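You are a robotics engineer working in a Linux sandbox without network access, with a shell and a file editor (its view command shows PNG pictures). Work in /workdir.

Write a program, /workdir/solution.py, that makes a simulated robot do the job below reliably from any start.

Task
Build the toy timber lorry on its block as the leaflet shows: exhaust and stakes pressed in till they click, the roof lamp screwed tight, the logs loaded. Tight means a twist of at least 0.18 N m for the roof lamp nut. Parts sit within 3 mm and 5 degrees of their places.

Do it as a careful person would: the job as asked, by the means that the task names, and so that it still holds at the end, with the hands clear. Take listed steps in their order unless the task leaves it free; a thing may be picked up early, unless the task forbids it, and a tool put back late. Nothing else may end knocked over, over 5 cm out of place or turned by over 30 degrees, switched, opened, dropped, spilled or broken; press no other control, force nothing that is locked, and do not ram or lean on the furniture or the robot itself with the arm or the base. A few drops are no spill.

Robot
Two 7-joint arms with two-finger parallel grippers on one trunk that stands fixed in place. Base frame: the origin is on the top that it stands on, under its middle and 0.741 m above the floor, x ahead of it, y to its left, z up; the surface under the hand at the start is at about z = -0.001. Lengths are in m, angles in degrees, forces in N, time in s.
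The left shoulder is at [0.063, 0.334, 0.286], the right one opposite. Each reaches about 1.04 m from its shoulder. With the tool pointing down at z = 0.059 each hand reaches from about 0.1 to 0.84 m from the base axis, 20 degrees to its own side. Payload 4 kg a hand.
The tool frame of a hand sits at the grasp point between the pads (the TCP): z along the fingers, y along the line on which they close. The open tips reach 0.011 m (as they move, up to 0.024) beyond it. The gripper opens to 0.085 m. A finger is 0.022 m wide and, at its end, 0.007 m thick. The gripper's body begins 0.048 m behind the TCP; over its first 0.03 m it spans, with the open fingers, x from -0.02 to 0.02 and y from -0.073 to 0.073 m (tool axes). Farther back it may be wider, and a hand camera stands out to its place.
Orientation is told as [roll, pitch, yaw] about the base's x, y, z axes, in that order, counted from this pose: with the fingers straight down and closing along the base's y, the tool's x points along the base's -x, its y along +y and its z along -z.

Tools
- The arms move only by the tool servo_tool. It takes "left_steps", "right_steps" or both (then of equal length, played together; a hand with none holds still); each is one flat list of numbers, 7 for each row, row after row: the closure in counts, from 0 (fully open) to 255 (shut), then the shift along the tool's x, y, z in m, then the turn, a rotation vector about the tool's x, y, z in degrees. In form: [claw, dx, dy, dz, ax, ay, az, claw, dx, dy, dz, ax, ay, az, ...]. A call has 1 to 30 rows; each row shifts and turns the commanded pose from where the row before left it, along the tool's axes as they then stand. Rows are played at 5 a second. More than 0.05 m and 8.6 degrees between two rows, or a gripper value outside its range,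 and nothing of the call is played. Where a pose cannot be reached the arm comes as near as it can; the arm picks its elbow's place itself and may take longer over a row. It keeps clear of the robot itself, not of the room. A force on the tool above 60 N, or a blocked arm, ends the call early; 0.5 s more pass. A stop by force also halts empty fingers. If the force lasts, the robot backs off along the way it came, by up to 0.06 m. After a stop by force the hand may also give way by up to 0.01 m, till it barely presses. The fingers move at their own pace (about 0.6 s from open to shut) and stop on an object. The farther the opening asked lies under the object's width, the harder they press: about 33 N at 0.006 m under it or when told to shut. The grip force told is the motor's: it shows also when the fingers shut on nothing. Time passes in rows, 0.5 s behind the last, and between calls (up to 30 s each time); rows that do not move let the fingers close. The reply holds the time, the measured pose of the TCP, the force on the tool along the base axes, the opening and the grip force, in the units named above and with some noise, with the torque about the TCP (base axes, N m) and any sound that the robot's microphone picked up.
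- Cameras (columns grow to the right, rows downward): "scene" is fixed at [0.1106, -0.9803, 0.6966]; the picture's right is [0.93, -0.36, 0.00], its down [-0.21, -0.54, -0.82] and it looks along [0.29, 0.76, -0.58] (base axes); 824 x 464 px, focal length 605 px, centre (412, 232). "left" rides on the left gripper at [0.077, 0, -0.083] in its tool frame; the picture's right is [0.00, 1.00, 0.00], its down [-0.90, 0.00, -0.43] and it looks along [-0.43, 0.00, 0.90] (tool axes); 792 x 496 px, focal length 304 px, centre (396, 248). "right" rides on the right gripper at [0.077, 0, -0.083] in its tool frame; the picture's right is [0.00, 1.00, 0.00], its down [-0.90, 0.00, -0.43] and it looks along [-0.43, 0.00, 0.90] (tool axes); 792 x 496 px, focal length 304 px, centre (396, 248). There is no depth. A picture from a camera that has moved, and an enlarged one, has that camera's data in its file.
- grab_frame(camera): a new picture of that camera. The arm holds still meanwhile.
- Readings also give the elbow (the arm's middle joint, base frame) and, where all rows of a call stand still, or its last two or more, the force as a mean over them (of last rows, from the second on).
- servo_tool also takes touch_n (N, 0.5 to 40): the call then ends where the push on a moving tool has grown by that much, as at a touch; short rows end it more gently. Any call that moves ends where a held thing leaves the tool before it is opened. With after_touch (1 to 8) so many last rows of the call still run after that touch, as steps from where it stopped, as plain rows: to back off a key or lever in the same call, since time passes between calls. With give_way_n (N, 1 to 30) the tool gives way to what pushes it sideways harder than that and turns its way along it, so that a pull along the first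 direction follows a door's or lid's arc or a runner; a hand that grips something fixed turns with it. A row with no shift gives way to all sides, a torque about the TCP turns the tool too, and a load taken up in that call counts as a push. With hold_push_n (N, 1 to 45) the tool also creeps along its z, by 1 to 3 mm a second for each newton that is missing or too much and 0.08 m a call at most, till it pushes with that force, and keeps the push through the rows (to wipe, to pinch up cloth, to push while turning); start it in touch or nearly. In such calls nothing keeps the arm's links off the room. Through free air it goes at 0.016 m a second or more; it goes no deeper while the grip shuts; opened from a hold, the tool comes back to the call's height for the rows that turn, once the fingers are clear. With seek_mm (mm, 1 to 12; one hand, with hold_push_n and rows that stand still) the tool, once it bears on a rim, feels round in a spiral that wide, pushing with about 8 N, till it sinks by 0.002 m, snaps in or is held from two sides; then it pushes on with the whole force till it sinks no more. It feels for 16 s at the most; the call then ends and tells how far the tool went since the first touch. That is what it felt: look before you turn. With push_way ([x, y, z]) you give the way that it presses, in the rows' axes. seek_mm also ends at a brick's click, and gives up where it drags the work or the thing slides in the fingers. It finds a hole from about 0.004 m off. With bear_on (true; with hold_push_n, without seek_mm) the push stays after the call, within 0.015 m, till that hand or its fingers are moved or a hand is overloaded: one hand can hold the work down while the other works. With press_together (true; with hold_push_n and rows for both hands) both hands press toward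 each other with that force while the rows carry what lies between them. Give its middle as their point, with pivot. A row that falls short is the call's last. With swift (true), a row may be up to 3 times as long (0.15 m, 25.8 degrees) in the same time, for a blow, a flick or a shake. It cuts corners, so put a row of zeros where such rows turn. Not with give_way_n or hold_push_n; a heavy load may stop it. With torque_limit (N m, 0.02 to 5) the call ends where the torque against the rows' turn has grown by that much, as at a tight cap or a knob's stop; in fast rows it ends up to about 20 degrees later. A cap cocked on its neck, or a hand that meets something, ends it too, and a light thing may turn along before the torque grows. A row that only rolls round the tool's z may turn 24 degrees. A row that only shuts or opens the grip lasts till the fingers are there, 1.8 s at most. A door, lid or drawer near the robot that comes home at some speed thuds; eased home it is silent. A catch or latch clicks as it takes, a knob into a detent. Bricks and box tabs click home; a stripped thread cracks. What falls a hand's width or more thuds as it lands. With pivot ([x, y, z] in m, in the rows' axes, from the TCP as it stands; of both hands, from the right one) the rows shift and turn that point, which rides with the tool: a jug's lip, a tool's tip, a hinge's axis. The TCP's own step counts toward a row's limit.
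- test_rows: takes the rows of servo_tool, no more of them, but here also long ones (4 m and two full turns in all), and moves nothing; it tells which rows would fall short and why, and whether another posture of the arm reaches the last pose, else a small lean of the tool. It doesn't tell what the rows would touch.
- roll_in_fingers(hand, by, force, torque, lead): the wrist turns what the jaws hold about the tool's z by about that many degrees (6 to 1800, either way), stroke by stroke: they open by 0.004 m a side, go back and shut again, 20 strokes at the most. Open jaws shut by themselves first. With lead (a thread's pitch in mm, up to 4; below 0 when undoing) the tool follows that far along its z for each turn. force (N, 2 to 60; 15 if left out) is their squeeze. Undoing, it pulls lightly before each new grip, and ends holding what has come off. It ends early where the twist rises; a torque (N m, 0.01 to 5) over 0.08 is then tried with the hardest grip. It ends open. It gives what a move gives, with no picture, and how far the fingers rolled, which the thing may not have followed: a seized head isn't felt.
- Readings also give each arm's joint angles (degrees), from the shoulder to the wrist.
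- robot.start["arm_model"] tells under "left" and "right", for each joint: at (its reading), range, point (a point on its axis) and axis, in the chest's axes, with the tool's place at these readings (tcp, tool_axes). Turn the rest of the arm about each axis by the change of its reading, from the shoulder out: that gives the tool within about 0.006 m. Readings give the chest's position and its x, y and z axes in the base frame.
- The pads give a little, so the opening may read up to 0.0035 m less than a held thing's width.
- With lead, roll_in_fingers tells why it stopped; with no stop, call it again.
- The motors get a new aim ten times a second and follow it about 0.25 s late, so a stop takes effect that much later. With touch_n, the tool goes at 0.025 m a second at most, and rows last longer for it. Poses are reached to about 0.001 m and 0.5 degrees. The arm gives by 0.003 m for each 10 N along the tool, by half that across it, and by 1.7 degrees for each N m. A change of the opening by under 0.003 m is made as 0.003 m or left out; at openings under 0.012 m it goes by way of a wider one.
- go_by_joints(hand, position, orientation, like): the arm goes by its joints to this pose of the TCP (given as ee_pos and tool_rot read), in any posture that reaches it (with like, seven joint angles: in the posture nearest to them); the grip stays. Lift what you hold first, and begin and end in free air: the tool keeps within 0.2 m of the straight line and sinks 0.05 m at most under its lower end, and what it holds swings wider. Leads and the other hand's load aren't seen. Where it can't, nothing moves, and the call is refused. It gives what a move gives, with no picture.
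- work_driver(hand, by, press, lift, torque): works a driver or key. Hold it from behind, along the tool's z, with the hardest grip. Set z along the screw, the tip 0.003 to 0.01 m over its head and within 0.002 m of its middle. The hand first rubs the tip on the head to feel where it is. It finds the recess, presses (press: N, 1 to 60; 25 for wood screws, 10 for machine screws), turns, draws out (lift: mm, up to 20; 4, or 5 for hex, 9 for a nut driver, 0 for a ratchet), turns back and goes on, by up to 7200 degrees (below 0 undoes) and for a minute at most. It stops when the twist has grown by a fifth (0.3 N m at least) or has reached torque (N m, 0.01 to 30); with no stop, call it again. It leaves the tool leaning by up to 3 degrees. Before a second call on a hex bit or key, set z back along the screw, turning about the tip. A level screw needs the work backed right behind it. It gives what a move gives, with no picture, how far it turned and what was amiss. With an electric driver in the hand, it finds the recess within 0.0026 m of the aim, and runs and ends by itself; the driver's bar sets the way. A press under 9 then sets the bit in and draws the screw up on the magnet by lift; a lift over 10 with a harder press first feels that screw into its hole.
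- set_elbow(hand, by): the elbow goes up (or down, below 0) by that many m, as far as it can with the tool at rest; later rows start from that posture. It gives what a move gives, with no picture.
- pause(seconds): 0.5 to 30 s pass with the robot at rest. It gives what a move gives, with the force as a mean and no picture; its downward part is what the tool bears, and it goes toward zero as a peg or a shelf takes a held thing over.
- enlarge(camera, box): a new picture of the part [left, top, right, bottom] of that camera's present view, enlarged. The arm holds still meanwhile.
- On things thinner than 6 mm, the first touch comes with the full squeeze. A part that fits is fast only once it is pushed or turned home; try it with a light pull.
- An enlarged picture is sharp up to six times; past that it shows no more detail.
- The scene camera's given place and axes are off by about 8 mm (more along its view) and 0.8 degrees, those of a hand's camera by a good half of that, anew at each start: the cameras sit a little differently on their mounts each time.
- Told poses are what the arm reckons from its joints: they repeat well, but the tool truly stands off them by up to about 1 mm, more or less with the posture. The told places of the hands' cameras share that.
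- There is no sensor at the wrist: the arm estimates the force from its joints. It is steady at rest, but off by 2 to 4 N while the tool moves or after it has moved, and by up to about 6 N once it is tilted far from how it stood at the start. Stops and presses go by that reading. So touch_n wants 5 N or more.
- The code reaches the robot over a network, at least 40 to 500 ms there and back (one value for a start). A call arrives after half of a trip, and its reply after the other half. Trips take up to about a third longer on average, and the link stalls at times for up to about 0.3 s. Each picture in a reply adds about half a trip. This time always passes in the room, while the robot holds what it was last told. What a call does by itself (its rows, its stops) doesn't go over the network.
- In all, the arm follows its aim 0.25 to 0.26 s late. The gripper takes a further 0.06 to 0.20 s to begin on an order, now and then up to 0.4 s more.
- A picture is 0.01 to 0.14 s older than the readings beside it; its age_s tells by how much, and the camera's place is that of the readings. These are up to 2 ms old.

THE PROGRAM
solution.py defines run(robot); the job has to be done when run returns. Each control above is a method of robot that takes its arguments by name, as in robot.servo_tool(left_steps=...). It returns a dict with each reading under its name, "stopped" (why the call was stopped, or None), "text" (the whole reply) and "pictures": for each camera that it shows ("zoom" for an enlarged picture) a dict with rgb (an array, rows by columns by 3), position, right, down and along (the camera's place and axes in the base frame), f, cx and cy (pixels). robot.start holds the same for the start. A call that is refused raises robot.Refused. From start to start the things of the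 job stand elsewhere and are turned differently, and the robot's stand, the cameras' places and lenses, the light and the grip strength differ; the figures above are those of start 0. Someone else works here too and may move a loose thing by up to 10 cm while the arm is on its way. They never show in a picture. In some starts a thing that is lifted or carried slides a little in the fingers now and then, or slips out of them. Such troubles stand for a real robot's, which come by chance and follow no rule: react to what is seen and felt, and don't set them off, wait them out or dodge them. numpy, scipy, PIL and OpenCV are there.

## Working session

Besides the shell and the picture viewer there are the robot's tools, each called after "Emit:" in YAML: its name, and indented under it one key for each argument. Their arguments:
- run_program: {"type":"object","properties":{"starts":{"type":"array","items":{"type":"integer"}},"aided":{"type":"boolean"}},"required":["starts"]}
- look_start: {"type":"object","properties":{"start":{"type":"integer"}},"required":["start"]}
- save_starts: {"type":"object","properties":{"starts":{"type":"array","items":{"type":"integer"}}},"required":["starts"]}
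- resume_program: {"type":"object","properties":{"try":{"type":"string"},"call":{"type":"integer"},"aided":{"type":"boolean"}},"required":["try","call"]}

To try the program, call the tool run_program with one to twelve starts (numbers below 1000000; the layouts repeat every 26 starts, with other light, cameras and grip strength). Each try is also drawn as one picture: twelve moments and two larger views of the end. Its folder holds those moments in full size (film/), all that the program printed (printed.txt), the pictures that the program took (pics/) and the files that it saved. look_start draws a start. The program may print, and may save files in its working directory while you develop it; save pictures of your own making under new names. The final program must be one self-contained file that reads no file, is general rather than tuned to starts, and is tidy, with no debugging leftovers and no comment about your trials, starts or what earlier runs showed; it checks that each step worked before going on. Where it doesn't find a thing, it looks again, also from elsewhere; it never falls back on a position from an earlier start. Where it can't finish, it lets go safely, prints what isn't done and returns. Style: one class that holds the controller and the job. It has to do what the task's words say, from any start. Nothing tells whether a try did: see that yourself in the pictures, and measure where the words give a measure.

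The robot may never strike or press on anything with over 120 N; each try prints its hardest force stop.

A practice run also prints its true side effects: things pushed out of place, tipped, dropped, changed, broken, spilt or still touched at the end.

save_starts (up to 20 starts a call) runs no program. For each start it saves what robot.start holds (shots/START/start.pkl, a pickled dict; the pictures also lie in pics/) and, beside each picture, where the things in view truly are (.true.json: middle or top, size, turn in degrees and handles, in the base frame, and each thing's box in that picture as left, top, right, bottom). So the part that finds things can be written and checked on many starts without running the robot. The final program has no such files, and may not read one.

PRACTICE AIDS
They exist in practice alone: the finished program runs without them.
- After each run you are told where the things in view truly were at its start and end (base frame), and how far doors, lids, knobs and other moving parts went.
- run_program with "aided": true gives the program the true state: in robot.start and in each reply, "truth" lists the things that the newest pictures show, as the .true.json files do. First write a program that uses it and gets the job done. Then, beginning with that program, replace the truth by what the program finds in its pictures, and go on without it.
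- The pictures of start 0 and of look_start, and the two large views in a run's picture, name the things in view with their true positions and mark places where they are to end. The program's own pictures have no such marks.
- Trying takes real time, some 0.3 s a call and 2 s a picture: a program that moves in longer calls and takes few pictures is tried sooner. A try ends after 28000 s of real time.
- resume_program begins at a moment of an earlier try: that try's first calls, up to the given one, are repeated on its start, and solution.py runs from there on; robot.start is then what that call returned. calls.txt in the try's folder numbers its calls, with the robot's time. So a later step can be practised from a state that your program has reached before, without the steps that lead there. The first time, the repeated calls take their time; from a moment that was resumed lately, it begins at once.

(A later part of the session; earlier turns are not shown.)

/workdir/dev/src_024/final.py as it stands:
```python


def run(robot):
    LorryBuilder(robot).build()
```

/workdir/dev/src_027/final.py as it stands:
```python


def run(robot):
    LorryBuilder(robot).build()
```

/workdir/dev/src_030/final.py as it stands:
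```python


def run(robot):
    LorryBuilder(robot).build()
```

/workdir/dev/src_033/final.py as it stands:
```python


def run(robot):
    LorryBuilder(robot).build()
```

```bash
cd /workdir && ls -la dev dev/src && cat dev/build.sh && sed -n 300,385p runs/043_start121/log.txt
```

```text
dev:
total 2828
drwxr-xr-x 8 agent agent    4096 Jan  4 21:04 .
drwxr-xr-x 7 agent agent    4096 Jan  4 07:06 ..
-rw-r--r-- 1 agent agent    3085 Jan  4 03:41 ba.py
-rwxr-xr-x 1 agent agent     343 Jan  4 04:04 build.sh
-rw-r--r-- 1 agent agent     866 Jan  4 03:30 chk1.py
-rw-r--r-- 1 agent agent    3586 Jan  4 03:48 dims.py
-rw-r--r-- 1 agent agent     446 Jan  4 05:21 ed.py
-rwxr-xr-x 1 agent agent      80 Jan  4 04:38 exp.sh
-rw-r--r-- 1 agent agent  116365 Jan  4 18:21 final_034.py
-rw-r--r-- 1 agent agent     718 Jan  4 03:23 lay.py
-rw-r--r-- 1 agent agent    1848 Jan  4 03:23 laymap.py
-rwxr-xr-x 1 agent agent     205 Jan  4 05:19 lg.sh
-rw-r--r-- 1 agent agent    2946 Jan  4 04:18 lib.py
-rw-r--r-- 1 agent agent    2672 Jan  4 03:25 lib0.py
-rw-r--r-- 1 agent agent 1114276 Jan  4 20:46 m.png
-rw-r--r-- 1 agent agent 1346985 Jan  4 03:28 m2.png
-rw-r--r-- 1 agent agent     562 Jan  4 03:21 mont.py
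-rw-r--r-- 1 agent agent    2757 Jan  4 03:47 mounts.pkl
-rw-r--r-- 1 agent agent    1138 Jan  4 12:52 o1.txt
-rw-r--r-- 1 agent agent    1154 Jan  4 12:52 o2.txt
-rw-r--r-- 1 agent agent    9560 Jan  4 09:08 p.py
-rwxr-xr-x 1 agent agent     447 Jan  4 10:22 q.sh
-rw-r--r-- 1 agent agent     757 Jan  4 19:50 r1.py
-rwxr-xr-x 1 agent agent     329 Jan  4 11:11 s.sh
-rw-r--r-- 1 agent agent    1386 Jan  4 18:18 scan.py
-rw-r--r-- 1 agent agent     813 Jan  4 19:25 sheet.py
drwxr-xr-x 2 agent agent    4096 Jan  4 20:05 src
drwxr-xr-x 2 agent agent    4096 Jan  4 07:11 src_020
drwxr-xr-x 2 agent agent    4096 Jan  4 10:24 src_024
drwxr-xr-x 2 agent agent    4096 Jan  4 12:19 src_027
drwxr-xr-x 2 agent agent    4096 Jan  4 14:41 src_030
drwxr-xr-x 2 agent agent    4096 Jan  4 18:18 src_033
-rw-r--r-- 1 agent agent     952 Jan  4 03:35 t1.py
-rw-r--r-- 1 agent agent     736 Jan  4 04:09 t10.py
-rw-r--r-- 1 agent agent     392 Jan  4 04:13 t11.py
-rw-r--r-- 1 agent agent    1504 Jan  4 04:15 t12.py
-rw-r--r-- 1 agent agent    1023 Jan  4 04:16 t13.py
-rw-r--r-- 1 agent agent    1508 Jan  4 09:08 t14.py
-rw-r--r-- 1 agent agent     394 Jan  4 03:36 t2.py
-rw-r--r-- 1 agent agent     635 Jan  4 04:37 t20.py
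-rw-r--r-- 1 agent agent    1138 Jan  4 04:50 t21.py
-rw-r--r-- 1 agent agent    1769 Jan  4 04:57 t22.py
-rw-r--r-- 1 agent agent     354 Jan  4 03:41 t3.py
-rw-r--r-- 1 agent agent     700 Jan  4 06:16 t30.py
-rw-r--r-- 1 agent agent    1266 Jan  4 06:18 t31.py
-rw-r--r-- 1 agent agent     143 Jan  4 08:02 t32.py
-rw-r--r-- 1 agent agent    1698 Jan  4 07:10 t33.py
-rw-r--r-- 1 agent agent    1382 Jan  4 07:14 t34.py
-rw-r--r-- 1 agent agent     433 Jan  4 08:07 t35.py
-rw-r--r-- 1 agent agent    1868 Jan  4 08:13 t36.py
-rw-r--r-- 1 agent agent     873 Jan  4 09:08 t37.py
-rw-r--r-- 1 agent agent     258 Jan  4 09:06 t38.py
-rw-r--r-- 1 agent agent    1533 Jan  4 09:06 t39.py
-rw-r--r-- 1 agent agent    4365 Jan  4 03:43 t4.py
-rw-r--r-- 1 agent agent     702 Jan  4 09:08 t40.py
-rw-r--r-- 1 agent agent     931 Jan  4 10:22 t41.py
-rw-r--r-- 1 agent agent    1278 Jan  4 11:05 t42.py
-rw-r--r-- 1 agent agent    1948 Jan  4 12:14 t43.py
-rw-r--r-- 1 agent agent     871 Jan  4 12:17 t44.py
-rw-r--r-- 1 agent agent    1132 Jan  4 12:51 t45.py
-rw-r--r-- 1 agent agent    1589 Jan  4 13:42 t46.py
-rw-r--r-- 1 agent agent    1344 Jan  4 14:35 t47.py
-rw-r--r-- 1 agent agent    1301 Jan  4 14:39 t48.py
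-rw-r--r-- 1 agent agent    1018 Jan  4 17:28 t49.py
-rw-r--r-- 1 agent agent    1669 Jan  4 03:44 t5.py
-rw-r--r-- 1 agent agent     481 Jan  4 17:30 t50.py
-rw-r--r-- 1 agent agent     301 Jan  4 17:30 t51.py
-rw-r--r-- 1 agent agent     390 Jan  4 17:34 t52.py
-rw-r--r-- 1 agent agent     812 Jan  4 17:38 t53.py
-rw-r--r-- 1 agent agent    1142 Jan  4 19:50 t54.py
-rw-r--r-- 1 agent agent     824 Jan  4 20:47 t55.py
-rw-r--r-- 1 agent agent    1373 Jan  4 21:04 t56.py
-rw-r--r-- 1 agent agent     954 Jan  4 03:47 t6.py
-rw-r--r-- 1 agent agent    1379 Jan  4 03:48 t7.py
-rw-r--r-- 1 agent agent     770 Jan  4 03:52 t8.py
-rw-r--r-- 1 agent agent    1925 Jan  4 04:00 t9.py

dev/src:
total 220
drwxr-xr-x 2 agent agent  4096 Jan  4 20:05 .
drwxr-xr-x 8 agent agent  4096 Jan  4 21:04 ..
-rw-r--r-- 1 agent agent   232 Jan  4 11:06 00_head.py
-rw-r--r-- 1 agent agent  9723 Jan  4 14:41 10_geom.py
-rw-r--r-- 1 agent agent  7864 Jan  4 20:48 20_parts.py
-rw-r--r-- 1 agent agent  9776 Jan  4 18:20 30_fit.py
-rw-r--r-- 1 agent agent  4332 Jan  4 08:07 40_arm.py
-rw-r--r-- 1 agent agent 16415 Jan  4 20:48 50_board.py
-rw-r--r-- 1 agent agent  6694 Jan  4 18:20 55_grips.py
-rw-r--r-- 1 agent agent 25430 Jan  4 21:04 60_base.py
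-rw-r--r-- 1 agent agent 15873 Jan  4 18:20 70_job.py
-rw-r--r-- 1 agent agent 26131 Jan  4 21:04 75_mount.py
-rw-r--r-- 1 agent agent  2647 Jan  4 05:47 90_dev.py
-rw-r--r-- 1 agent agent  1035 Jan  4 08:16 drop.py
-rw-r--r-- 1 agent agent  1061 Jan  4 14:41 drop2.py
-rw-r--r-- 1 agent agent   819 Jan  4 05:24 e1.py
-rw-r--r-- 1 agent agent  1287 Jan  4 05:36 e2.py
-rw-r--r-- 1 agent agent   809 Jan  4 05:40 e3.py
-rw-r--r-- 1 agent agent  1152 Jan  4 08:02 e4.py
-rw-r--r-- 1 agent agent   490 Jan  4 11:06 e5.py
-rw-r--r-- 1 agent agent   500 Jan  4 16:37 e6.py
-rw-r--r-- 1 agent agent  2121 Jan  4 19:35 e7.py
-rw-r--r-- 1 agent agent   169 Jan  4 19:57 e8.py
-rw-r--r-- 1 agent agent   810 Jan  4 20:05 e9.py
-rw-r--r-- 1 agent agent   837 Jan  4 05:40 exp.py
-rw-r--r-- 1 agent agent  2097 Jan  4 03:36 explore.py
-rw-r--r-- 1 agent agent    50 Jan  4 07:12 final.py
-rw-r--r-- 1 agent agent   217 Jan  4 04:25 main.py
-rw-r--r-- 1 agent agent   123 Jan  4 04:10 rec.py
#!/bin/bash
# build.sh main  -> dev build with that main; build.sh final -> stripped
cd /workdir/dev/src
if [ "$1" = final ]; then cat [0-8]*.py | grep -v '#DBG$' > ../../solution.py; cat final.py >> ../../solution.py
else cat [0-9]*.py $1.py > ../../solution.py; fi
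cd ../..; python -c "exec(open('solution.py').read())" && wc -l solution.py
[538 1148s c65]   > servo_tool | stopped in row 10 (left hand): TOUCH
[538 1148s c65]   down (-0.4 -0.2 -9.9 | 0.1 -0.1 -0.1) [-0.1, -1.1, -1.5]
[538 1148s c65]   rim error -0.1
[542 1156s c65]   > servo_tool | stopped in row 16 (left hand): TOUCH
[542 1156s c65]   down (0.1 0.0 -1.3 | 0.1 -0.1 -0.1) [-0.6, -1.3, -1.8]
[543 1157s c65]   push 4 (-0.2 0.3 -1.1 | -0.0 -0.1 -0.1) [-2.1, 1.0, 7.6] 
[544 1158s c65]   push 7 (-0.2 0.4 -0.9 | 0.1 -0.1 -0.1) [-3.1, 2.3, 13.7] 
[545 1159s c65]   HEARD ['heard: snap']
[545 1159s c65]   push 10 (-0.5 0.1 -0.2 | -0.0 -0.1 -0.1) [-4.2, 3.5, 18.8] heard: snap
[549 1164s c65] === STEP stake [-0.094 -0.023  0.054]
[549 1164s c65] plan stake left 1.0 grip (0.0 0.0 49.0 | 180.0 0.0 180.0) pick (237.4 -300.1 53.0 | 180.0 -0.2 -105.0) put (357.4 -129.4 105.3 | -180.0 0.3 -34.8) 26
[553 1172s c65] refit stake (237.8 -298.4 4.0 | -0.0 0.0 -95.0) share 0.95 new 0.97 rating 1.20 [(31, 0), (11, 0)] 
[553 1172s c65] plan stake left 1.0 grip (0.0 0.0 49.0 | 180.0 0.0 180.0) pick (237.8 -298.4 53.0 | 180.0 0.0 -105.0) put (357.4 -129.4 105.3 | -180.0 0.3 -34.8) 26
[557 1177s c66] refit stake (238.1 -298.5 4.1 | -0.0 0.0 -95.0) share 0.97 new 0.98 rating 1.22 [(65, 0)] 
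[557 1177s c66] plan stake left 1.0 grip (0.0 0.0 49.0 | 180.0 0.0 180.0) pick (238.1 -298.5 53.1 | 180.0 0.0 -105.0) put (357.4 -129.4 105.3 | -180.0 0.3 -34.8) 26
[561 1184s c66] gripped stake width 11.8 of 12.0 off (0.1 0.2 0.5 | 0.1 -0.2 -0.0) 43.7
[566 1191s c66] in hand stake (-0.0 -0.1 -0.2 | -0.0 0.0 -0.0) 0.90
[566 1191s c66] lorry (-0.1 -0.0 -0.3 | 0.0 0.1 -0.0) 0.87
[566 1191s c66] host deck (-0.1 -0.1 52.1 | 0.1 0.0 -0.0)
[570 1196s c66] in hand stake (-0.0 0.0 -0.0 | 0.0 0.0 -0.0) 0.89
[570 1196s c66] lorry (0.3 0.4 0.0 | 0.2 -0.1 -0.0) 0.84
[570 1196s c66] host deck (-0.1 -0.2 52.1 | 0.0 0.1 0.0)
[573 1201s c66]   > servo_tool | stopped in row 9 (left hand): TOUCH
[573 1201s c66]   down (-0.2 0.0 -10.2 | 0.1 -0.1 -0.1) [0.6, -0.7, -1.6]
[573 1201s c66]   rim error 0.2
[577 1209s c66]   > servo_tool | stopped in row 16 (left hand): TOUCH
[577 1209s c66]   down (-0.2 0.3 -1.4 | 0.1 -0.1 -0.1) [0.3, -0.2, -1.2]
[578 1210s c66]   push 4 (0.0 0.4 -1.0 | 0.1 -0.0 -0.1) [-1.1, 2.2, 6.5] 
[579 1212s c66]   HEARD ['heard: snap']
[579 1212s c66]   push 7 (0.3 0.2 0.1 | -0.1 -0.1 0.4) [-2.6, 3.4, 10.3] heard: snap
[583 1217s c66] === STEP stake [-0.094  0.023  0.054]
[583 1217s c66] plan stake left 1.3 grip (0.0 0.0 49.0 | 180.0 0.0 0.0) pick (234.0 -343.0 53.1 | -180.0 0.0 45.0) put (311.6 -125.7 105.3 | 180.0 0.5 -24.7) 26
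[587 1223s c66] refit stake (234.3 -342.9 62.4 | -178.0 -1.3 84.9) share 0.69 new 0.69 rating 0.94 [(17, 0), (6, 0)] 
[587 1223s c66] plan stake NONE
[590 1228s c67] refit stake (234.0 -342.2 65.7 | 178.8 1.7 84.9) share 0.66 new 0.62 rating 0.91 [(28, 0)] 
[590 1228s c67] plan stake NONE
[594 1234s c67] refit stake (233.0 -339.4 65.3 | 180.0 6.9 103.5) share 0.68 new 0.67 rating 0.93 [(16, 0)] 
[602 1259s c67] refit stake (234.3 -344.1 64.0 | -180.0 -0.0 103.6) share 0.63 new 0.65 rating 0.88 [(22, 0)] 
[602 1259s c67] plan stake NONE
[602 1259s c67] plan stake NONE
[602 1259s c74] plan stake right 45.8 grip (21.6 0.0 22.7 | 0.0 -45.0 0.0) pick (249.2 -359.8 41.3 | -180.0 45.0 -46.4) put (457.6 -7.8 29.6 | -180.0 -45.0 85.0) 26
[606 1272s c74] refit stake (235.0 -344.1 63.9 | -180.0 -0.0 103.6) share 0.67 new 0.66 rating 0.92 [(15, 0)] 
[606 1272s c77] plan stake right 45.8 grip (21.6 0.0 22.7 | 0.0 -45.0 0.0) pick (249.9 -359.8 41.2 | 180.0 45.0 -46.4) put (457.6 -7.8 29.6 | -180.0 -45.0 85.0) 26
[610 1279s c77] refit stake (234.0 -343.9 63.5 | -180.0 -0.0 103.6) share 0.68 new 0.68 rating 0.91 [(32, 0)] 
[610 1279s c80] plan stake right 46.1 grip (21.6 0.0 22.7 | 0.0 -45.0 0.0) pick (248.9 -359.6 40.8 | 180.0 45.0 -46.4) put (457.6 -7.8 29.6 | -180.0 -45.0 85.0) 26
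[614 1289s c80] gripped stake width 11.8 of 12.0 off (-0.2 -0.1 -0.5 | -0.1 0.0 0.2) 43.6
[618 1295s c81] put down at (455.6 -30.4 8.0 | -50.2 -90.0 -44.9) tool (457.5 -8.3 29.8 | -180.0 -45.0 85.0)
[621 1303s c81] in hand stake (0.3 -0.5 -0.3 | 0.1 0.0 -0.1) 0.40
[621 1303s c81] put down at (456.2 90.0 8.0 | -50.2 -90.0 -44.9) tool (458.1 112.2 29.8 | -180.0 -45.0 85.0)
[625 1310s c81] in hand stake (-9.9 0.2 10.0 | 0.1 4.0 -0.1) 0.54
[625 1310s c81] put down at (460.5 25.4 8.0 | 129.8 -90.0 -44.9) tool (458.6 2.3 43.8 | 180.0 -41.0 -95.2)
[629 1323s c82] in hand stake (-0.2 -0.1 0.3 | -0.1 -0.0 0.2) 0.56
[629 1323s c82] put down at (450.0 -94.1 8.0 | 129.8 -90.0 -44.9) tool (448.0 -117.1 44.1 | 180.0 -41.0 -95.0)
[633 1330s c82] in hand stake (-0.2 0.0 0.3 | 0.1 -0.0 -0.1) 0.56
[633 1330s c82] put down at (446.8 143.3 8.0 | 159.8 -90.0 -44.9) tool (456.6 122.5 44.5 | 180.0 -41.0 -65.1)
[636 1334s c82] in hand stake (-0.1 -0.0 0.2 | -0.1 -0.0 0.1) 0.55
[636 1334s c82] put down at (445.0 -149.9 8.0 | -50.2 -90.0 -44.9) tool (446.9 -127.1 44.7 | 180.0 -41.0 85.0)
[640 1347s c83] in hand stake (-0.2 0.0 0.3 | 0.0 0.0 -0.0) 0.55
[640 1347s c83] put down at (373.4 224.8 8.0 | -170.2 -90.0 -44.9) tool (392.3 211.8 45.1 | 180.0 -41.0 -35.0)
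[645 1363s c83] in hand stake (-0.1 -0.0 0.2 | 0.0 -0.0 -0.0) 0.57
[645 1363s c83] put down at (420.2 202.6 8.0 | 9.8 -90.0 -44.9) tool (401.4 215.6 45.3 | 180.0 -41.1 145.0)
[650 1377s c83] in hand stake (0.1 0.0 -0.2 | -0.0 0.0 0.0) 0.59
[651 1382s c83]   > servo_tool | stopped in row 20 (right hand): TOUCH
[654 1386s c83] plan stake NONE
[658 1394s c84] refit stake (397.5 198.2 8.1 | 180.0 -90.0 138.1) share 0.13 new 0.12 rating 0.13 [(-33, 0), (-34, 0)] 
[663 1403s c84] refit stake (378.1 210.0 8.0 | 180.0 90.0 135.4) share 0.01 new 0.02 rating 0.01 [(-43, 0), (-44, 0)] 
[667 1412s c84] refit stake (395.8 189.6 8.0 | 180.0 -90.0 141.0) share 0.02 new 0.02 rating 0.02 [(-44, 0), (-46, 0)] 
[674 1436s c84] refit stake (412.3 192.1 8.1 | 0.0 -90.0 -47.9) share 0.21 new 0.22 rating 0.46 [(-28, 0), (-31, 0)] 
[674 1436s c85] refit stake (377.7 219.0 8.0 | 42.9 90.0 0.0) share 0.12 new 0.12 rating 0.14 [(-35, 0), (-37, 0)] 
[678 1442s c85] found stake (372.1 235.3 7.2 | 179.3 89.7 144.3) False 
[682 1448s c86] refit stake (372.0 234.9 8.6 | 0.0 90.0 -34.9) share 0.96 new 0.97 rating 1.21 [(38, 0), (11, 0)] 
[686 1457s c86] refit stake (372.5 235.8 8.7 | -0.0 90.0 -34.9) share 0.96 new 0.95 rating 1.21 [(81, 0)] 
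[686 1457s c86] TROUBLE the stake is not where it was 
[686 1457s c87] plan stake right 11.4 grip (-21.6 0.0 43.3 | 180.0 45.0 180.0) pick (408.0 211.0 30.3 | 180.0 -45.0 145.1) put (305.9 -104.9 99.7 | -179.5 44.7 105.6) 26
[695 1483s c87] refit stake (373.0 235.4 8.2 | 180.0 90.0 145.2) share 0.92 new 0.92 rating 1.17 [(37, 0)] 
[695 1483s c88] plan stake right 11.5 grip (-21.6 0.0 43.3 | 180.0 45.0 180.0) pick (408.5 210.7 29.8 | 180.0 -45.0 145.2) put (305.9 -104.9 99.7 | -179.5 44.7 105.6) 26
[699 1490s c88] refit stake (373.2 235.2 8.4 | -0.0 90.0 -34.8) share 0.95 new 0.96 rating 1.20 [(77, 0)] 
[699 1490s c88] plan stake right 11.3 grip (-21.6 0.0 43.3 | 180.0 45.0 180.0) pick (408.7 210.5 30.0 | -180.0 -45.0 145.2) put (305.9 -104.9 99.7 | -179.5 44.7 105.6) 26
[703 1496s c88] gripped stake width 11.8 of 12.0 off (0.4 -0.4 -0.4 | 0.0 0.1 -0.0) 44.1
[708 1506s c89] in hand stake (0.3 -0.4 0.3 | -0.3 0.0 0.3) 0.86
[708 1506s c89] lorry (-0.7 -1.2 1.8 | -0.2 0.1 -0.3) 0.80
[708 1506s c89] host deck (-0.2 0.4 52.0 | -0.1 0.0 0.4)
[712 1510s c89] in hand stake (-0.1 -0.1 0.0 | -0.1 0.0 0.1) 0.86
[712 1510s c89] lorry (-0.5 -0.4 -0.3 | -0.2 -0.0 0.5) 0.87
[712 1510s c89] host deck (0.1 -0.0 52.0 | -0.1 0.0 -0.0)
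[715 1515s c89]   > servo_tool | stopped in row 9 (right hand): TOUCH
```

```bash
cd /workdir && ls runs/043_start121 | head -20 && grep -n "stake" runs/043_start121/log.txt | head -20; sed -n 385,420p runs/043_start121/log.txt; cat dev/sheet.py
```

```text
calls.txt
film
film.png
log.txt
pads_left13.pkl
pads_left13.png
pads_right8.pkl
pads_right8.png
pics
printed.txt
solution.py
truth.pkl
v000.pkl
v000.png
v001.pkl
v001.png
v002.pkl
v002.png
v003.pkl
v003.png
23:[37 92s c33] found stake (244.7 -212.3 3.8 | -0.1 -0.0 -95.0) True 
24:[37 92s c33] found stake (241.0 -255.7 4.0 | -0.1 0.0 -95.0) True 
25:[37 92s c33] found stake (237.4 -300.3 4.0 | -0.0 -0.2 -95.0) True 
26:[37 92s c33] found stake (234.0 -343.0 4.0 | -0.0 -0.0 -95.0) True 
257:[466 1039s c62] === STEP stake [-0.02  -0.023  0.054]
258:[466 1039s c62] plan stake left 0.6 grip (0.0 0.0 49.0 | 180.0 0.0 180.0) pick (244.9 -212.3 52.8 | 180.0 -0.1 -175.0) put (362.5 -56.5 104.8 | 180.0 -0.1 84.9) 26
259:[472 1048s c63] refit stake (245.7 -210.8 4.0 | -0.0 0.0 -95.0) share 0.97 new 0.97 rating 1.22 [(33, 0), (3, 0)] 
260:[472 1048s c63] plan stake left 0.6 grip (0.0 0.0 49.0 | 180.0 0.0 180.0) pick (245.7 -210.8 53.0 | 180.0 -0.0 -175.0) put (362.5 -56.5 104.8 | 180.0 -0.1 84.9) 26
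261:[475 1052s c63] refit stake (246.0 -211.2 4.2 | -0.0 0.0 -95.0) share 0.98 new 0.98 rating 1.23 [(65, 0)] 
262:[475 1052s c63] plan stake left 0.6 grip (0.0 0.0 49.0 | 180.0 0.0 0.0) pick (246.0 -211.2 53.3 | 180.0 -0.0 -175.0) put (362.5 -56.5 104.8 | -180.0 0.1 -95.1) 26
263:[479 1058s c63] gripped stake width 11.8 of 12.0 off (-0.3 -0.0 0.1 | 0.1 -0.0 -0.1) 44.1
264:[485 1068s c63] in hand stake (0.0 -0.1 -0.3 | -0.0 0.0 -0.0) 0.93
267:[489 1073s c63] in hand stake (-0.1 0.0 0.0 | 0.2 0.0 0.0) 0.85
287:[514 1111s c63] === STEP stake [-0.02   0.023  0.054]
288:[514 1111s c64] plan stake left 0.8 grip (0.0 0.0 49.0 | 180.0 0.0 180.0) pick (241.1 -255.7 53.0 | 180.0 0.1 -25.0) put (317.8 -52.1 105.4 | -179.7 0.2 45.3) 26
289:[518 1117s c64] refit stake (241.3 -254.9 4.1 | -0.0 0.0 -95.0) share 0.97 new 0.98 rating 1.22 [(33, 0), (13, 0)] 
290:[518 1117s c64] plan stake left 0.9 grip (0.0 0.0 49.0 | 180.0 0.0 180.0) pick (241.3 -254.9 53.1 | -180.0 0.0 -25.0) put (317.8 -52.1 105.4 | -179.7 0.2 45.3) 26
291:[521 1121s c64] refit stake (241.7 -254.9 4.0 | -0.0 0.0 -95.0) share 0.96 new 0.95 rating 1.21 [(63, 0)] 
292:[521 1121s c64] plan stake left 0.8 grip (0.0 0.0 49.0 | 180.0 0.0 180.0) pick (241.7 -254.9 53.1 | -180.0 0.0 -25.0) put (317.8 -52.1 105.4 | -179.7 0.2 45.3) 26
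293:[525 1128s c64] gripped stake width 11.8 of 12.0 off (-0.2 0.1 0.7 | 0.1 0.0 -0.2) 43.5
[715 1515s c89]   > servo_tool | stopped in row 9 (right hand): TOUCH
[715 1515s c89]   down (-6.8 -0.5 -7.1 | -0.1 -0.1 0.0) [3.1, -2.5, 0.8]
[715 1515s c89]   rim error -0.1
[719 1522s c89]   > servo_tool | stopped in row 16 (right hand): TOUCH
[719 1522s c89]   down (-0.6 -0.2 -0.6 | -0.1 -0.1 0.0) [4.6, -2.8, 0.4]
[720 1524s c89]   push 4 (-0.4 -0.2 -0.4 | -0.0 -0.2 0.2) [4.1, -2.9, 9.6] 
[721 1525s c89]   HEARD ['heard: snap']
[721 1525s c89]   push 7 (-0.0 -0.6 0.6 | 0.0 -0.5 0.3) [3.0, -3.2, 16.1] heard: snap
[725 1531s c89] === STEP log [-0.057 -0.008  0.072]
[725 1531s c90] plan log left 3.0 grip (0.0 0.0 22.0 | 180.0 0.0 180.0) pick (378.6 -294.2 30.8 | 179.3 0.6 -172.6) put (346.5 -92.3 97.9 | 180.0 -0.1 85.5) 30
[734 1559s c90] refit log (378.7 -292.8 10.4 | -0.0 -0.0 7.3) share 0.97 new 0.97 rating 1.22 [(71, 0)] 
[734 1559s c90] plan log left 1.9 grip (0.0 0.0 22.0 | 180.0 0.0 0.0) pick (378.7 -292.8 32.4 | -180.0 0.0 -172.7) put (346.5 -92.3 97.9 | -180.0 0.1 -94.5) 30
[739 1566s c91] refit log (378.5 -292.7 10.5 | 0.0 -0.0 7.4) share 0.96 new 0.94 rating 1.21 [(139, 0)] 
[739 1566s c92] plan log left 1.8 grip (0.0 0.0 22.0 | 180.0 0.0 0.0) pick (378.5 -292.7 32.5 | -180.0 0.0 -172.6) put (346.5 -92.3 97.9 | -180.0 0.1 -94.5) 30
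[743 1573s c92] gripped log width 16.0 of 16.3 off (0.7 0.1 0.5 | 0.1 0.1 -0.2) 43.8
[749 1582s c92] in hand log (-0.1 0.1 -0.5 | 0.0 0.2 0.2) 0.86
[749 1582s c92] lorry (0.6 0.8 -1.0 | 0.1 0.1 -0.1) 0.87
[749 1582s c92] host deck (-0.1 0.2 52.1 | -0.0 0.0 0.2)
[753 1587s c92] in hand log (0.0 -0.0 -0.1 | -0.0 -0.3 -0.1) 0.94
[753 1587s c92] lorry (-0.2 -0.0 -0.2 | 0.0 0.1 -0.0) 0.85
[753 1587s c92] host deck (-0.1 0.1 52.1 | -0.0 0.0 0.2)
[757 1599s c92]   > servo_tool | stopped in row 8 (left hand): TOUCH
[757 1599s c92]   down (0.4 0.1 -0.2 | -0.1 -0.1 0.1) [-1.0, -0.2, -0.8]
[757 1599s c92]   trim 0.4
[757 1599s c92]   trim 0.4
[757 1599s c92]   trim 0.4
[762 1604s c92] SITS log (-0.1 -0.3 0.8 | 0.0 0.5 0.0) 0.85
[762 1604s c92] === STEP log [-0.057  0.008  0.072]
[762 1604s c95] plan log left 8.2 grip (0.0 0.0 22.0 | 180.0 0.0 180.0) pick (135.8 -133.1 22.3 | 178.1 -0.1 -110.5) put (329.8 -90.5 113.0 | 179.9 -0.1 -94.5) 30
[767 1613s c96] refit log (134.7 -132.9 0.7 | 0.0 0.0 69.5) share 0.99 new 0.99 rating 1.24 [(74, 0)] 
[767 1613s c97] plan log left 7.8 grip (0.0 0.0 22.0 | 180.0 0.0 0.0) pick (134.7 -132.9 22.7 | -180.0 -0.0 -110.5) put (329.8 -90.5 113.0 | -179.9 0.1 85.5) 30
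[771 1619s c98] refit log (135.0 -133.0 0.9 | 0.0 0.0 69.5) share 1.00 new 0.99 rating 1.25 [(149, 0)] 
[771 1619s c100] plan log left 7.7 grip (0.0 0.0 22.0 | 180.0 0.0 0.0) pick (135.0 -133.0 22.9 | -180.0 -0.0 -110.5) put (329.8 -90.5 113.0 | -179.9 0.1 85.5) 30
[775 1628s c100] gripped log width 16.3 of 16.3 off (0.5 0.0 0.3 | 0.0 -0.0 -0.1) 43.6
[780 1638s c100] in hand log (-0.3 -0.1 0.1 | 0.0 1.1 0.1) 0.90
[780 1638s c100] lorry (0.1 0.0 -0.3 | -0.0 -0.1 0.0) 0.83
import sys,cv2,numpy as np,os
# sheet.py RUN cols scale firstcall lastcall
run,cols,sc,c0,c1=sys.argv[1],int(sys.argv[2]),float(sys.argv[3]),int(sys.argv[4]),int(sys.argv[5])
d='/workdir/runs/%s/'%run
calls=[l.split() for l in open(d+'calls.txt') if 'enlarge' in l]
pics=sorted([f for f in os.listdir(d+'pics') if f.endswith('zoom.png')],key=lambda f:int(f.split('_')[0]))
ims=[]
for c,p in zip(calls,pics):
    if c0<=int(c[0])<=c1:
        im=cv2.resize(cv2.imread(d+'pics/'+p),(int(792*sc),int(496*sc)),interpolation=cv2.INTER_AREA)
        cv2.putText(im,c[0]+' '+c[1]+'s '+p[:-9],(4,16),0,0.55,(0,255,255),2); ims.append(im)
while len(ims)%cols: ims.append(ims[0]*0)
cv2.imwrite('/workdir/dev/m.png',np.vstack([np.hstack(ims[i:i+cols]) for i in range(0,len(ims),cols)]))
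print(len(calls),len(pics),len(ims))
```

```bash
cd /workdir && cat dev/src/50_board.py
```

```text
# ---------------------------------------------------------------- finding things in pictures

def locate_board(views):
    """The rough pose of the green board, whichever way round."""
    cell = 0.01
    ground = grid(np.arange(-0.2, 1.2, cell), np.arange(-0.9, 0.9, cell), [0.01])
    green, seen = np.zeros((2, len(ground)), np.float32)
    for view in views:
        visible = in_sight(view, ground)
        dark_green = np.log(colours_at(view, ground[visible]) + 3) @ (-1, 1.15, -0.3) + 0.725
        green[visible] += np.clip(dark_green / 0.08, -1, 1)
        seen[visible] += 1
    evidence = (green / np.maximum(seen, 1)).reshape(140, -1)
    around = grid(*[np.arange(-50, 51) * cell] * 2, [0])
    best = (-np.inf, None)
    for yaw in range(-180, 0, 3):
        beyond = (np.abs(apply(turn(Z, -yaw), around)[:, :2]) - BOARD_SIZE / 2).max(axis=1)
        kernel = np.select([beyond < -0.05, beyond < 0, beyond < 0.05], [0.25, 1, -1]).reshape(101, 101)
        scores = cv2.filter2D(evidence, -1, kernel / kernel[kernel > 0].sum(), borderType=cv2.BORDER_CONSTANT).ravel()
        scores[ground[:, 0] < 0.15] = -1
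        if scores.max() > best[0]:
            best = (scores.max(), shift(*ground[scores.argmax()]) @ turn(Z, yaw))
    return best[1]


def best_match(shape, poses, shifts, views, slack, others=(), most=80):
    """The best of the poses, each tried with every shift, and its score."""
    scores = np.array([match(shape, pose, shifts, views, slack, others, most) for pose in poses])
    i, j = np.unravel_index(scores.argmax(), scores.shape)
    return shift(*shifts[j]) @ poses[i], scores[i, j]


def square(reach, step, heights=(0,)):
    """Level shifts up to the reach, at each of the heights."""
    ticks = np.arange(-round(reach / step), round(reach / step) + 1) * step
    return grid(ticks, ticks, heights)


def fit_board(rough, views):
    fits = []
    for way in (0, 180):
        poses = [rough @ turn(Z, way + angle) for angle in range(-3, 4)]
        start = best_match(BOARD, poses, square(0.03, 5 * MM, (-0.01, 0, 0.01)), views, 5 * MM)[0]
        fits.append(fit(BOARD, start, views, [0.02, 0.02, 0.01, 0.01, 0.01, 2], reach=8 * MM))
    return max(fits, key=lambda found: found.share)


def fit_leaflet(board, views):
    """The leaflet leans back behind the board."""
    poses = [board @ shift(0, 0.21, -7 * MM) @ turn(Z, angle) @ turn(X, 60.4) for angle in range(-16, 17, 2)]
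    start = best_match(LEAFLET, poses, square(0.09, 6 * MM), views, 5 * MM, most=120)[0]
    return fit(LEAFLET, start, views, [0.02, 0.02, 2 * MM, 1, 0.01, 3], reach=8 * MM, axes=board)


def hues_at(view, points):
    return np.log(colours_at(view, points) + 3) @ HUES


def note_backdrop(view, board, others):
    """Notes in the view the hues of the board's green and of the table."""
    spots = square(0.6, 0.012)
    beyond = (np.abs(spots[:, :2]) - BOARD_SIZE / 2).max(axis=1)
    spots = apply(board, spots)
    seen = in_sight(view, spots, others)
    mat, table = (hues_at(view, spots[seen & part]) for part in (beyond < -0.01, (beyond > 0.02) & (beyond < 0.2)))
    usual = np.array([0.6, 0.27, 0.15])
    view.table = np.median(table, axis=0) if len(table) > 30 else None
    if len(mat) > 30:
        view.mat = np.median(mat[mat[:, 1] <= np.percentile(mat[:, 1], 40)], axis=0)
    else:
        view.mat = (np.median(np.log(view.rgb[::8, ::8] + 3), axis=(0, 1)) @ HUES if view.table is None else view.table) - usual
    view.table = view.mat + usual if view.table is None else view.table


def likeness(view, points, paints):
    """How likely it is, by the colour alone, that the view shows one of the paints at the points."""
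    hues = hues_at(view, points) - view.mat
    classes = dict(PAINTS, mat=((0, 0, 0), (0.3, 0.04, 0.05)), table=(view.table - view.mat, (0.15, 0.04, 0.06)))
    density = {name: (1 + (((hues - mean) / spread) ** 2).sum(axis=1) / 6) ** -4.5 / np.prod(spread)
               for name, (mean, spread) in classes.items()}
    own = sum(density[name] for name in paints if name in density)
    return own / (own + density["mat"] + density["table"] + 0.3 * sum(density.values()) - 0.3 * own + 0.3)


def main_paints(kind):
    return {"wheel set": ["tyre", "cream"], "cab": ["red", "cream"]}.get(kind, SHAPES[kind].paint[:1])


def resting(shape, face):
    """The shape's pose when it lies on that face, with its heart over the origin."""
    x, y, _ = apply(face, shape.heart)
    return shift(-x, -y, -apply(face, shape.box)[:, 2].min()) @ face


def footprint(shape, pose, cell):
    """The cells that the shape covers as seen from above."""
    spots = square(shape.size * 1.3 + 0.02, cell)
    return np.uint8(np.isfinite(top_of([(shape, pose)], spots))).reshape(round(len(spots) ** 0.5), -1)


def edge_field(image):
    """Two planes that tell the doubled direction of the image's edges, each edge with a strength near 1."""
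    gx, gy = (cv2.Sobel(np.float32(image), cv2.CV_32F, dx, 1 - dx, scale=1 / 8).reshape(*image.shape[:2], -1) for dx in (1, 0))
    field = ((gx + 1j * gy) ** 2).sum(axis=2)
    field /= np.abs(field) + 0.04 ** 2
    return np.stack([field.real, field.imag])


def correlate(image, kernel):
    return cv2.filter2D(image, -1, np.float32(kernel), borderType=cv2.BORDER_CONSTANT)


def perches(shape, pose, spots, spot):
    """How a part at a spot may lie: level and, where the ground has a step, leaning on that."""
    near = spots[np.linalg.norm(spots[..., :2] - spot[:2], axis=2) < 0.8 * shape.size + 5 * MM]
    low, step = near[:, 2].min(), np.ptp(near[:, 2])
    if not 5 * MM < step < 0.016:
        return [shift(*spot)]
    uphill = unit((near[:, 2] - near[:, 2].mean()) @ (near - spot) * (1, 1, 0))
    lean = np.degrees(np.arctan2(step, 0.75 * np.ptp(apply(pose, shape.box) @ uphill)))
    height = apply(pose, shape.heart)[2]
    return [shift(*spot), shift(*spot[:2], low + 0.65 * step + height) @ turn(np.cross(uphill, Z), lean) @ shift(z=-height)]


def propose(kind, face, views, spots, others, most):
    """Rough poses at which the colours and edges in the views suggest a part that lies on this face."""
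    shape, rest, size = SHAPES[kind], resting(SHAPES[kind], face), spots.shape[:2]
    points = spots.reshape(-1, 3) + apply(rest, shape.heart) * Z
    clues, count = np.zeros((3, len(points)), np.float32), np.zeros(len(points), np.float32)
    for view in views:
        seen = in_sight(view, points, others)
        clues[0, seen] += likeness(view, points[seen], main_paints(kind))
        clues[1:, seen] += edge_field(np.log(colours_at(view, points) + 3).reshape(*size, 3)).reshape(2, -1)[:, seen]
        count[seen] += 1
    chances, *edges = (clues / np.maximum(count, 1)).reshape(3, *size)
    cell = np.linalg.norm(spots[0, 1, :2] - spots[0, 0, :2])
    upright = kind in SPINS and abs(face[2, :3] @ SPINS[kind]) > 0.9
    yaws, scores = [0] if upright else np.arange(0, 180, 4 if shape.size > 0.1 else 6 if shape.size > 0.05 else 15), []
    for yaw in yaws:
        inside = footprint(shape, turn(Z, yaw) @ rest, cell)
        rim, border = cv2.dilate(inside, np.ones((9, 9))) - cv2.dilate(inside, np.ones((3, 3))), edge_field(inside)
        scores.append(np.maximum(correlate(chances, inside / inside.sum() - 0.8 * rim / rim.sum()), 0)
                      + 0.5 * sum(map(correlate, edges, border / np.hypot(*border).sum())))
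    scores = np.array(scores)
    best, found = scores.max(axis=0), []
    while len(found) < most and best.max() > 0.1:
        i, j = np.unravel_index(best.argmax(), best.shape)
        yaw = yaws[scores[:, i, j].argmax()]
        found.append((best[i, j], perches(shape, turn(Z, yaw) @ rest, spots, spots[i, j]), yaw, rest))
        best[np.linalg.norm(spots[..., :2] - spots[i, j, :2], axis=2) < np.clip(0.6 * shape.size, 0.02, 0.04)] = 0
    return found


def painted(view, shape, pose, others, ticks, grow):
    """Points on the shape that the view shows, their paints, and the area that each stands for."""
    eye, (pixels, depths) = view.camera[:3, 3], project(view, apply(pose, shape.box))
    rays = rays_through(view, grid(*np.linspace(pixels.min(axis=0), pixels.max(axis=0), ticks).T))
    depth, solid = cast(shape, apply(inverse(pose), eye), rays @ pose[:3, :3], grow)
    points, paints = eye + rays[depth < 9] * depth[depth < 9, None], shape.paint[solid[depth < 9]]
    seen = in_sight(view, points, others)
    return points[seen], paints[seen], np.ptp(pixels, axis=0).prod() * (depths.mean() / view.f / ticks) ** 2


def colouring(shape, pose, views, others):
    """How well the colours in the views suit the shape at this pose, from 0 to 1."""
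    chances = [np.zeros(1)]
    for view in views:
        points, paints, _ = painted(view, shape, pose, others, 24, -0.5 * MM)
        chances += [likeness(view, points[paints == paint], [paint]) for paint in PAINTS if paint in paints]
    return np.concatenate(chances).mean()


def rating(shape, found, views, others):
    """Rates a fit by edges and colours together.

    What shows on the leaflet is only print, and edges that run on beyond the ends of a log belong to something else.
    """
    if np.isfinite(top_of([body for body in others if body[0] is LEAFLET], apply(found.pose, [shape.heart]))[0]):
        return 0.0
    value = found.share + 0.5 * min(colouring(shape, found.pose, views, others), 0.5)
    if shape is SHAPES["log"]:
        here, *slid = match(shape, found.pose, np.outer((0, -0.025, 0.025), found.pose[:3, 0]), views, 0.5 * MM, others)
        value -= 3 * max(np.mean(slid) / (here + 1e-6) - 0.77, 0)
    return value


def red_misfit(shape, pose, views, others):
    """The area in square mm over which the views show plain red where the shape has none, or not even a pale red where it has."""
    misfit = 0.0
    for view in views if "red" in shape.paint else []:
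        points, paints, area = painted(view, shape, pose, others, 48, 0.0)
        redness = hues_at(view, points)[:, 1] - view.mat[1]
        misfit += np.where(np.isin(paints, ("red", "hole")), redness < 0.27, redness > 0.45).sum() * area / MM ** 2
    return misfit


def showing(views, shape, pose, most=3):
    """The views that show the shape best."""
    shown = [(in_sight(view, apply(pose, shape.box)).mean() * (1 + 0.2 * view.f / project(view, pose[:3, 3])[1] * MM), i)
             for i, view in enumerate(views)]
    return [views[i] for share, i in sorted(shown, reverse=True)[:most] if share > 0.3]


def examine(kind, proposal, views, others):
    """Fits a proposal to the edges, each way round, and rates it by edges and colours together."""
    shape, (_, places, yaw, rest) = SHAPES[kind], proposal
    views = showing(views, shape, places[0] @ turn(Z, yaw) @ rest)
    if not views:
        return None
    sides = np.ptp(apply(rest, shape.box)[:, :2], axis=0)
    upright = kind in SPINS and abs(rest[2, :3] @ SPINS[kind]) > 0.9
    ways = [0] if upright or kind in LOOSE_FITS else range(0, 360, 90 if sides.max() < 1.4 * sides.min() else 180)
    turns = [0] if upright else np.arange(-3, 4) * (2 if shape.size > 0.1 else 4 if shape.size > 0.05 else 10)
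    shifts = square(np.clip(0.33 * shape.size, 9 * MM, 0.024), 2.5 * MM)
    starts = [best_match(shape, [place @ turn(Z, yaw + way + angle) @ rest for angle in turns], shifts, views, 3 * MM, others)
              for way in ways for place in places]
    if max(score for _, score in starts) < 0.4:
        return None
    fits = [fit(shape, pose, views, [6 * MM, 6 * MM, 3 * MM, 8, 8, 10], others) for pose, score in starts
            if score > max(score for _, score in starts) - 0.12]
    best = max(fits, key=lambda found: found.support)
    best.rating = rating(shape, best, views, others)
    return best


def apart(shape, pose, poses):
    """Whether a part at the pose leaves room for its like at the other poses."""
    core = np.r_[[shape.heart], shape.bulges[:, :3]]
    return all(np.linalg.norm(points[0] - shape.heart) > 0.011 and (distance(shape, points) < 0).mean() < 0.2
               for points in (apply(inverse(other) @ pose, core) for other in poses))


def detect(kind, count, views, spots, others, taken=(), hints=()):
    """Up to so many parts of a kind, at the hinted poses or over a grid of spots, apart from the poses already taken."""
    shape, found = SHAPES[kind], []
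    for pose in hints:
        one = fit(shape, pose, showing(views, shape, pose) or views[:1], [3 * MM, 3 * MM, 0.3 * MM, 0.3, 0.3, 1], others)
        one.rating, one.hint = rating(shape, one, views, others), 1
        if one.rating > 0.9 and apart(shape, one.pose, taken) and len(found) < count:
            found.append(one)
    if len(found) == count:
        return found
    for faces, sure in ((RESTS[kind][:1], 1.0), (RESTS[kind][1:], 1.05)):
        proposals = [(face, proposal) for face in faces
                     for proposal in propose(kind, FACES[face], views, spots, others, count + len(taken) + 11)]
        proposals = sorted(proposals, key=lambda pair: -pair[1][0])[:count + len(taken) + max(11, 3 * len(faces))]
        for rank, (face, proposal) in enumerate(proposals):
            if sum(one.rating > sure for one in found) >= count and (
                    rank > count + 2 or proposal[0] < 0.7 * min(one.hint for one in found)):
                break
            one = examine(kind, proposal, views, others)
            if one and apart(shape, one.pose, taken):
                one.rating, one.hint = one.rating - (0.15 if shape.size > 0.1 else 0.03) * (face > 0), proposal[0]
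                ranked, found = sorted(found + [one], key=lambda other: -other.rating), []
                for other in ranked:
                    if len(found) < count and apart(shape, other.pose, [kept.pose for kept in found]):
                        found.append(other)
        if sum(one.rating > 1.0 for one in found) >= count and kind != "nut":
            break
    return [one for one in found if one.rating > 0.72]


def tumbled(kind, views, spot, others):
    """The best fit of a part that may lean any way on the things around a spot.

    For each of many attitudes, the colours tell where in space the part might be, and the edges choose among these places.
    """
    shape, cell, dice = SHAPES[kind], 5 * MM, np.random.default_rng(0)
    points = spot + grid(range(-32, 32), range(-32, 32), range(-2, 30)) * cell
    chances, count = np.zeros((2, len(points)), np.float32)
    alike = [body for body in others if np.isin(body[0].paint, main_paints(kind)).any()]
    for view in views:
        seen = in_sight(view, points, others)
        telling = in_sight(view, 2 * points[seen] - view.camera[:3, 3], alike)
        chances[seen] += likeness(view, points[seen], main_paints(kind)) * np.where(telling, 1, 0.4)
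        count[seen] += 1
    chances = np.pad((chances / np.maximum(count, 1.5)).reshape(64, 64, 32) ** 2, 32)
    core = dice.uniform(shape.low, shape.high, (1000, 3))
    core = core[distance(shape, core) < -MM][:40] - shape.heart

    def placed(attitude):
        scores = sum(chances[i:i + 64, j:j + 64, k:k + 32] for i, j, k in np.round(attitude.apply(core) / cell).astype(int) + 32)
        best = np.argpartition(-scores.ravel(), (0, 400))[:400]
        pose = pose_of(attitude.as_matrix(), points[best[0]] - attitude.apply(shape.heart))
        scores = 0.5 * scores.ravel()[best] / len(core) + match(shape, pose, points[best] - points[best[0]], views, 4 * MM)
        return scores.max(), shift(*points[best[scores.argmax()]] - points[best[0]]) @ pose

    def ranked(attitudes):
        return [pose for _, pose in sorted(map(placed, attitudes), key=lambda pair: -pair[0])]

    fits, twins = [], [pose for other, pose in others if other is shape]
    for pose in ranked(Rotation.from_quat(dice.normal(size=(300 if kind in SPINS else 700, 4))))[:10]:
        for spread in (0.2, 0.1, 0.05):
            nudges = Rotation.from_rotvec(np.r_[np.zeros((1, 3)), dice.normal(0, spread, (15, 3))])
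            pose = ranked(nudges * Rotation.from_matrix(pose[:3, :3]))[0]
        shifts = square(4 * MM, 2 * MM, np.arange(-2, 3) * 2 * MM)
        pose = best_match(shape, look_alikes(kind, pose), shifts, views, 2 * MM, others)[0]
        fits.append(fit(shape, pose, views, [6 * MM] * 3 + [10] * 3, others))
        fits[-1].rating = rating(shape, fits[-1], views, others) * apart(shape, fits[-1].pose, twins)
    return max(fits, key=lambda found: found.rating)
```

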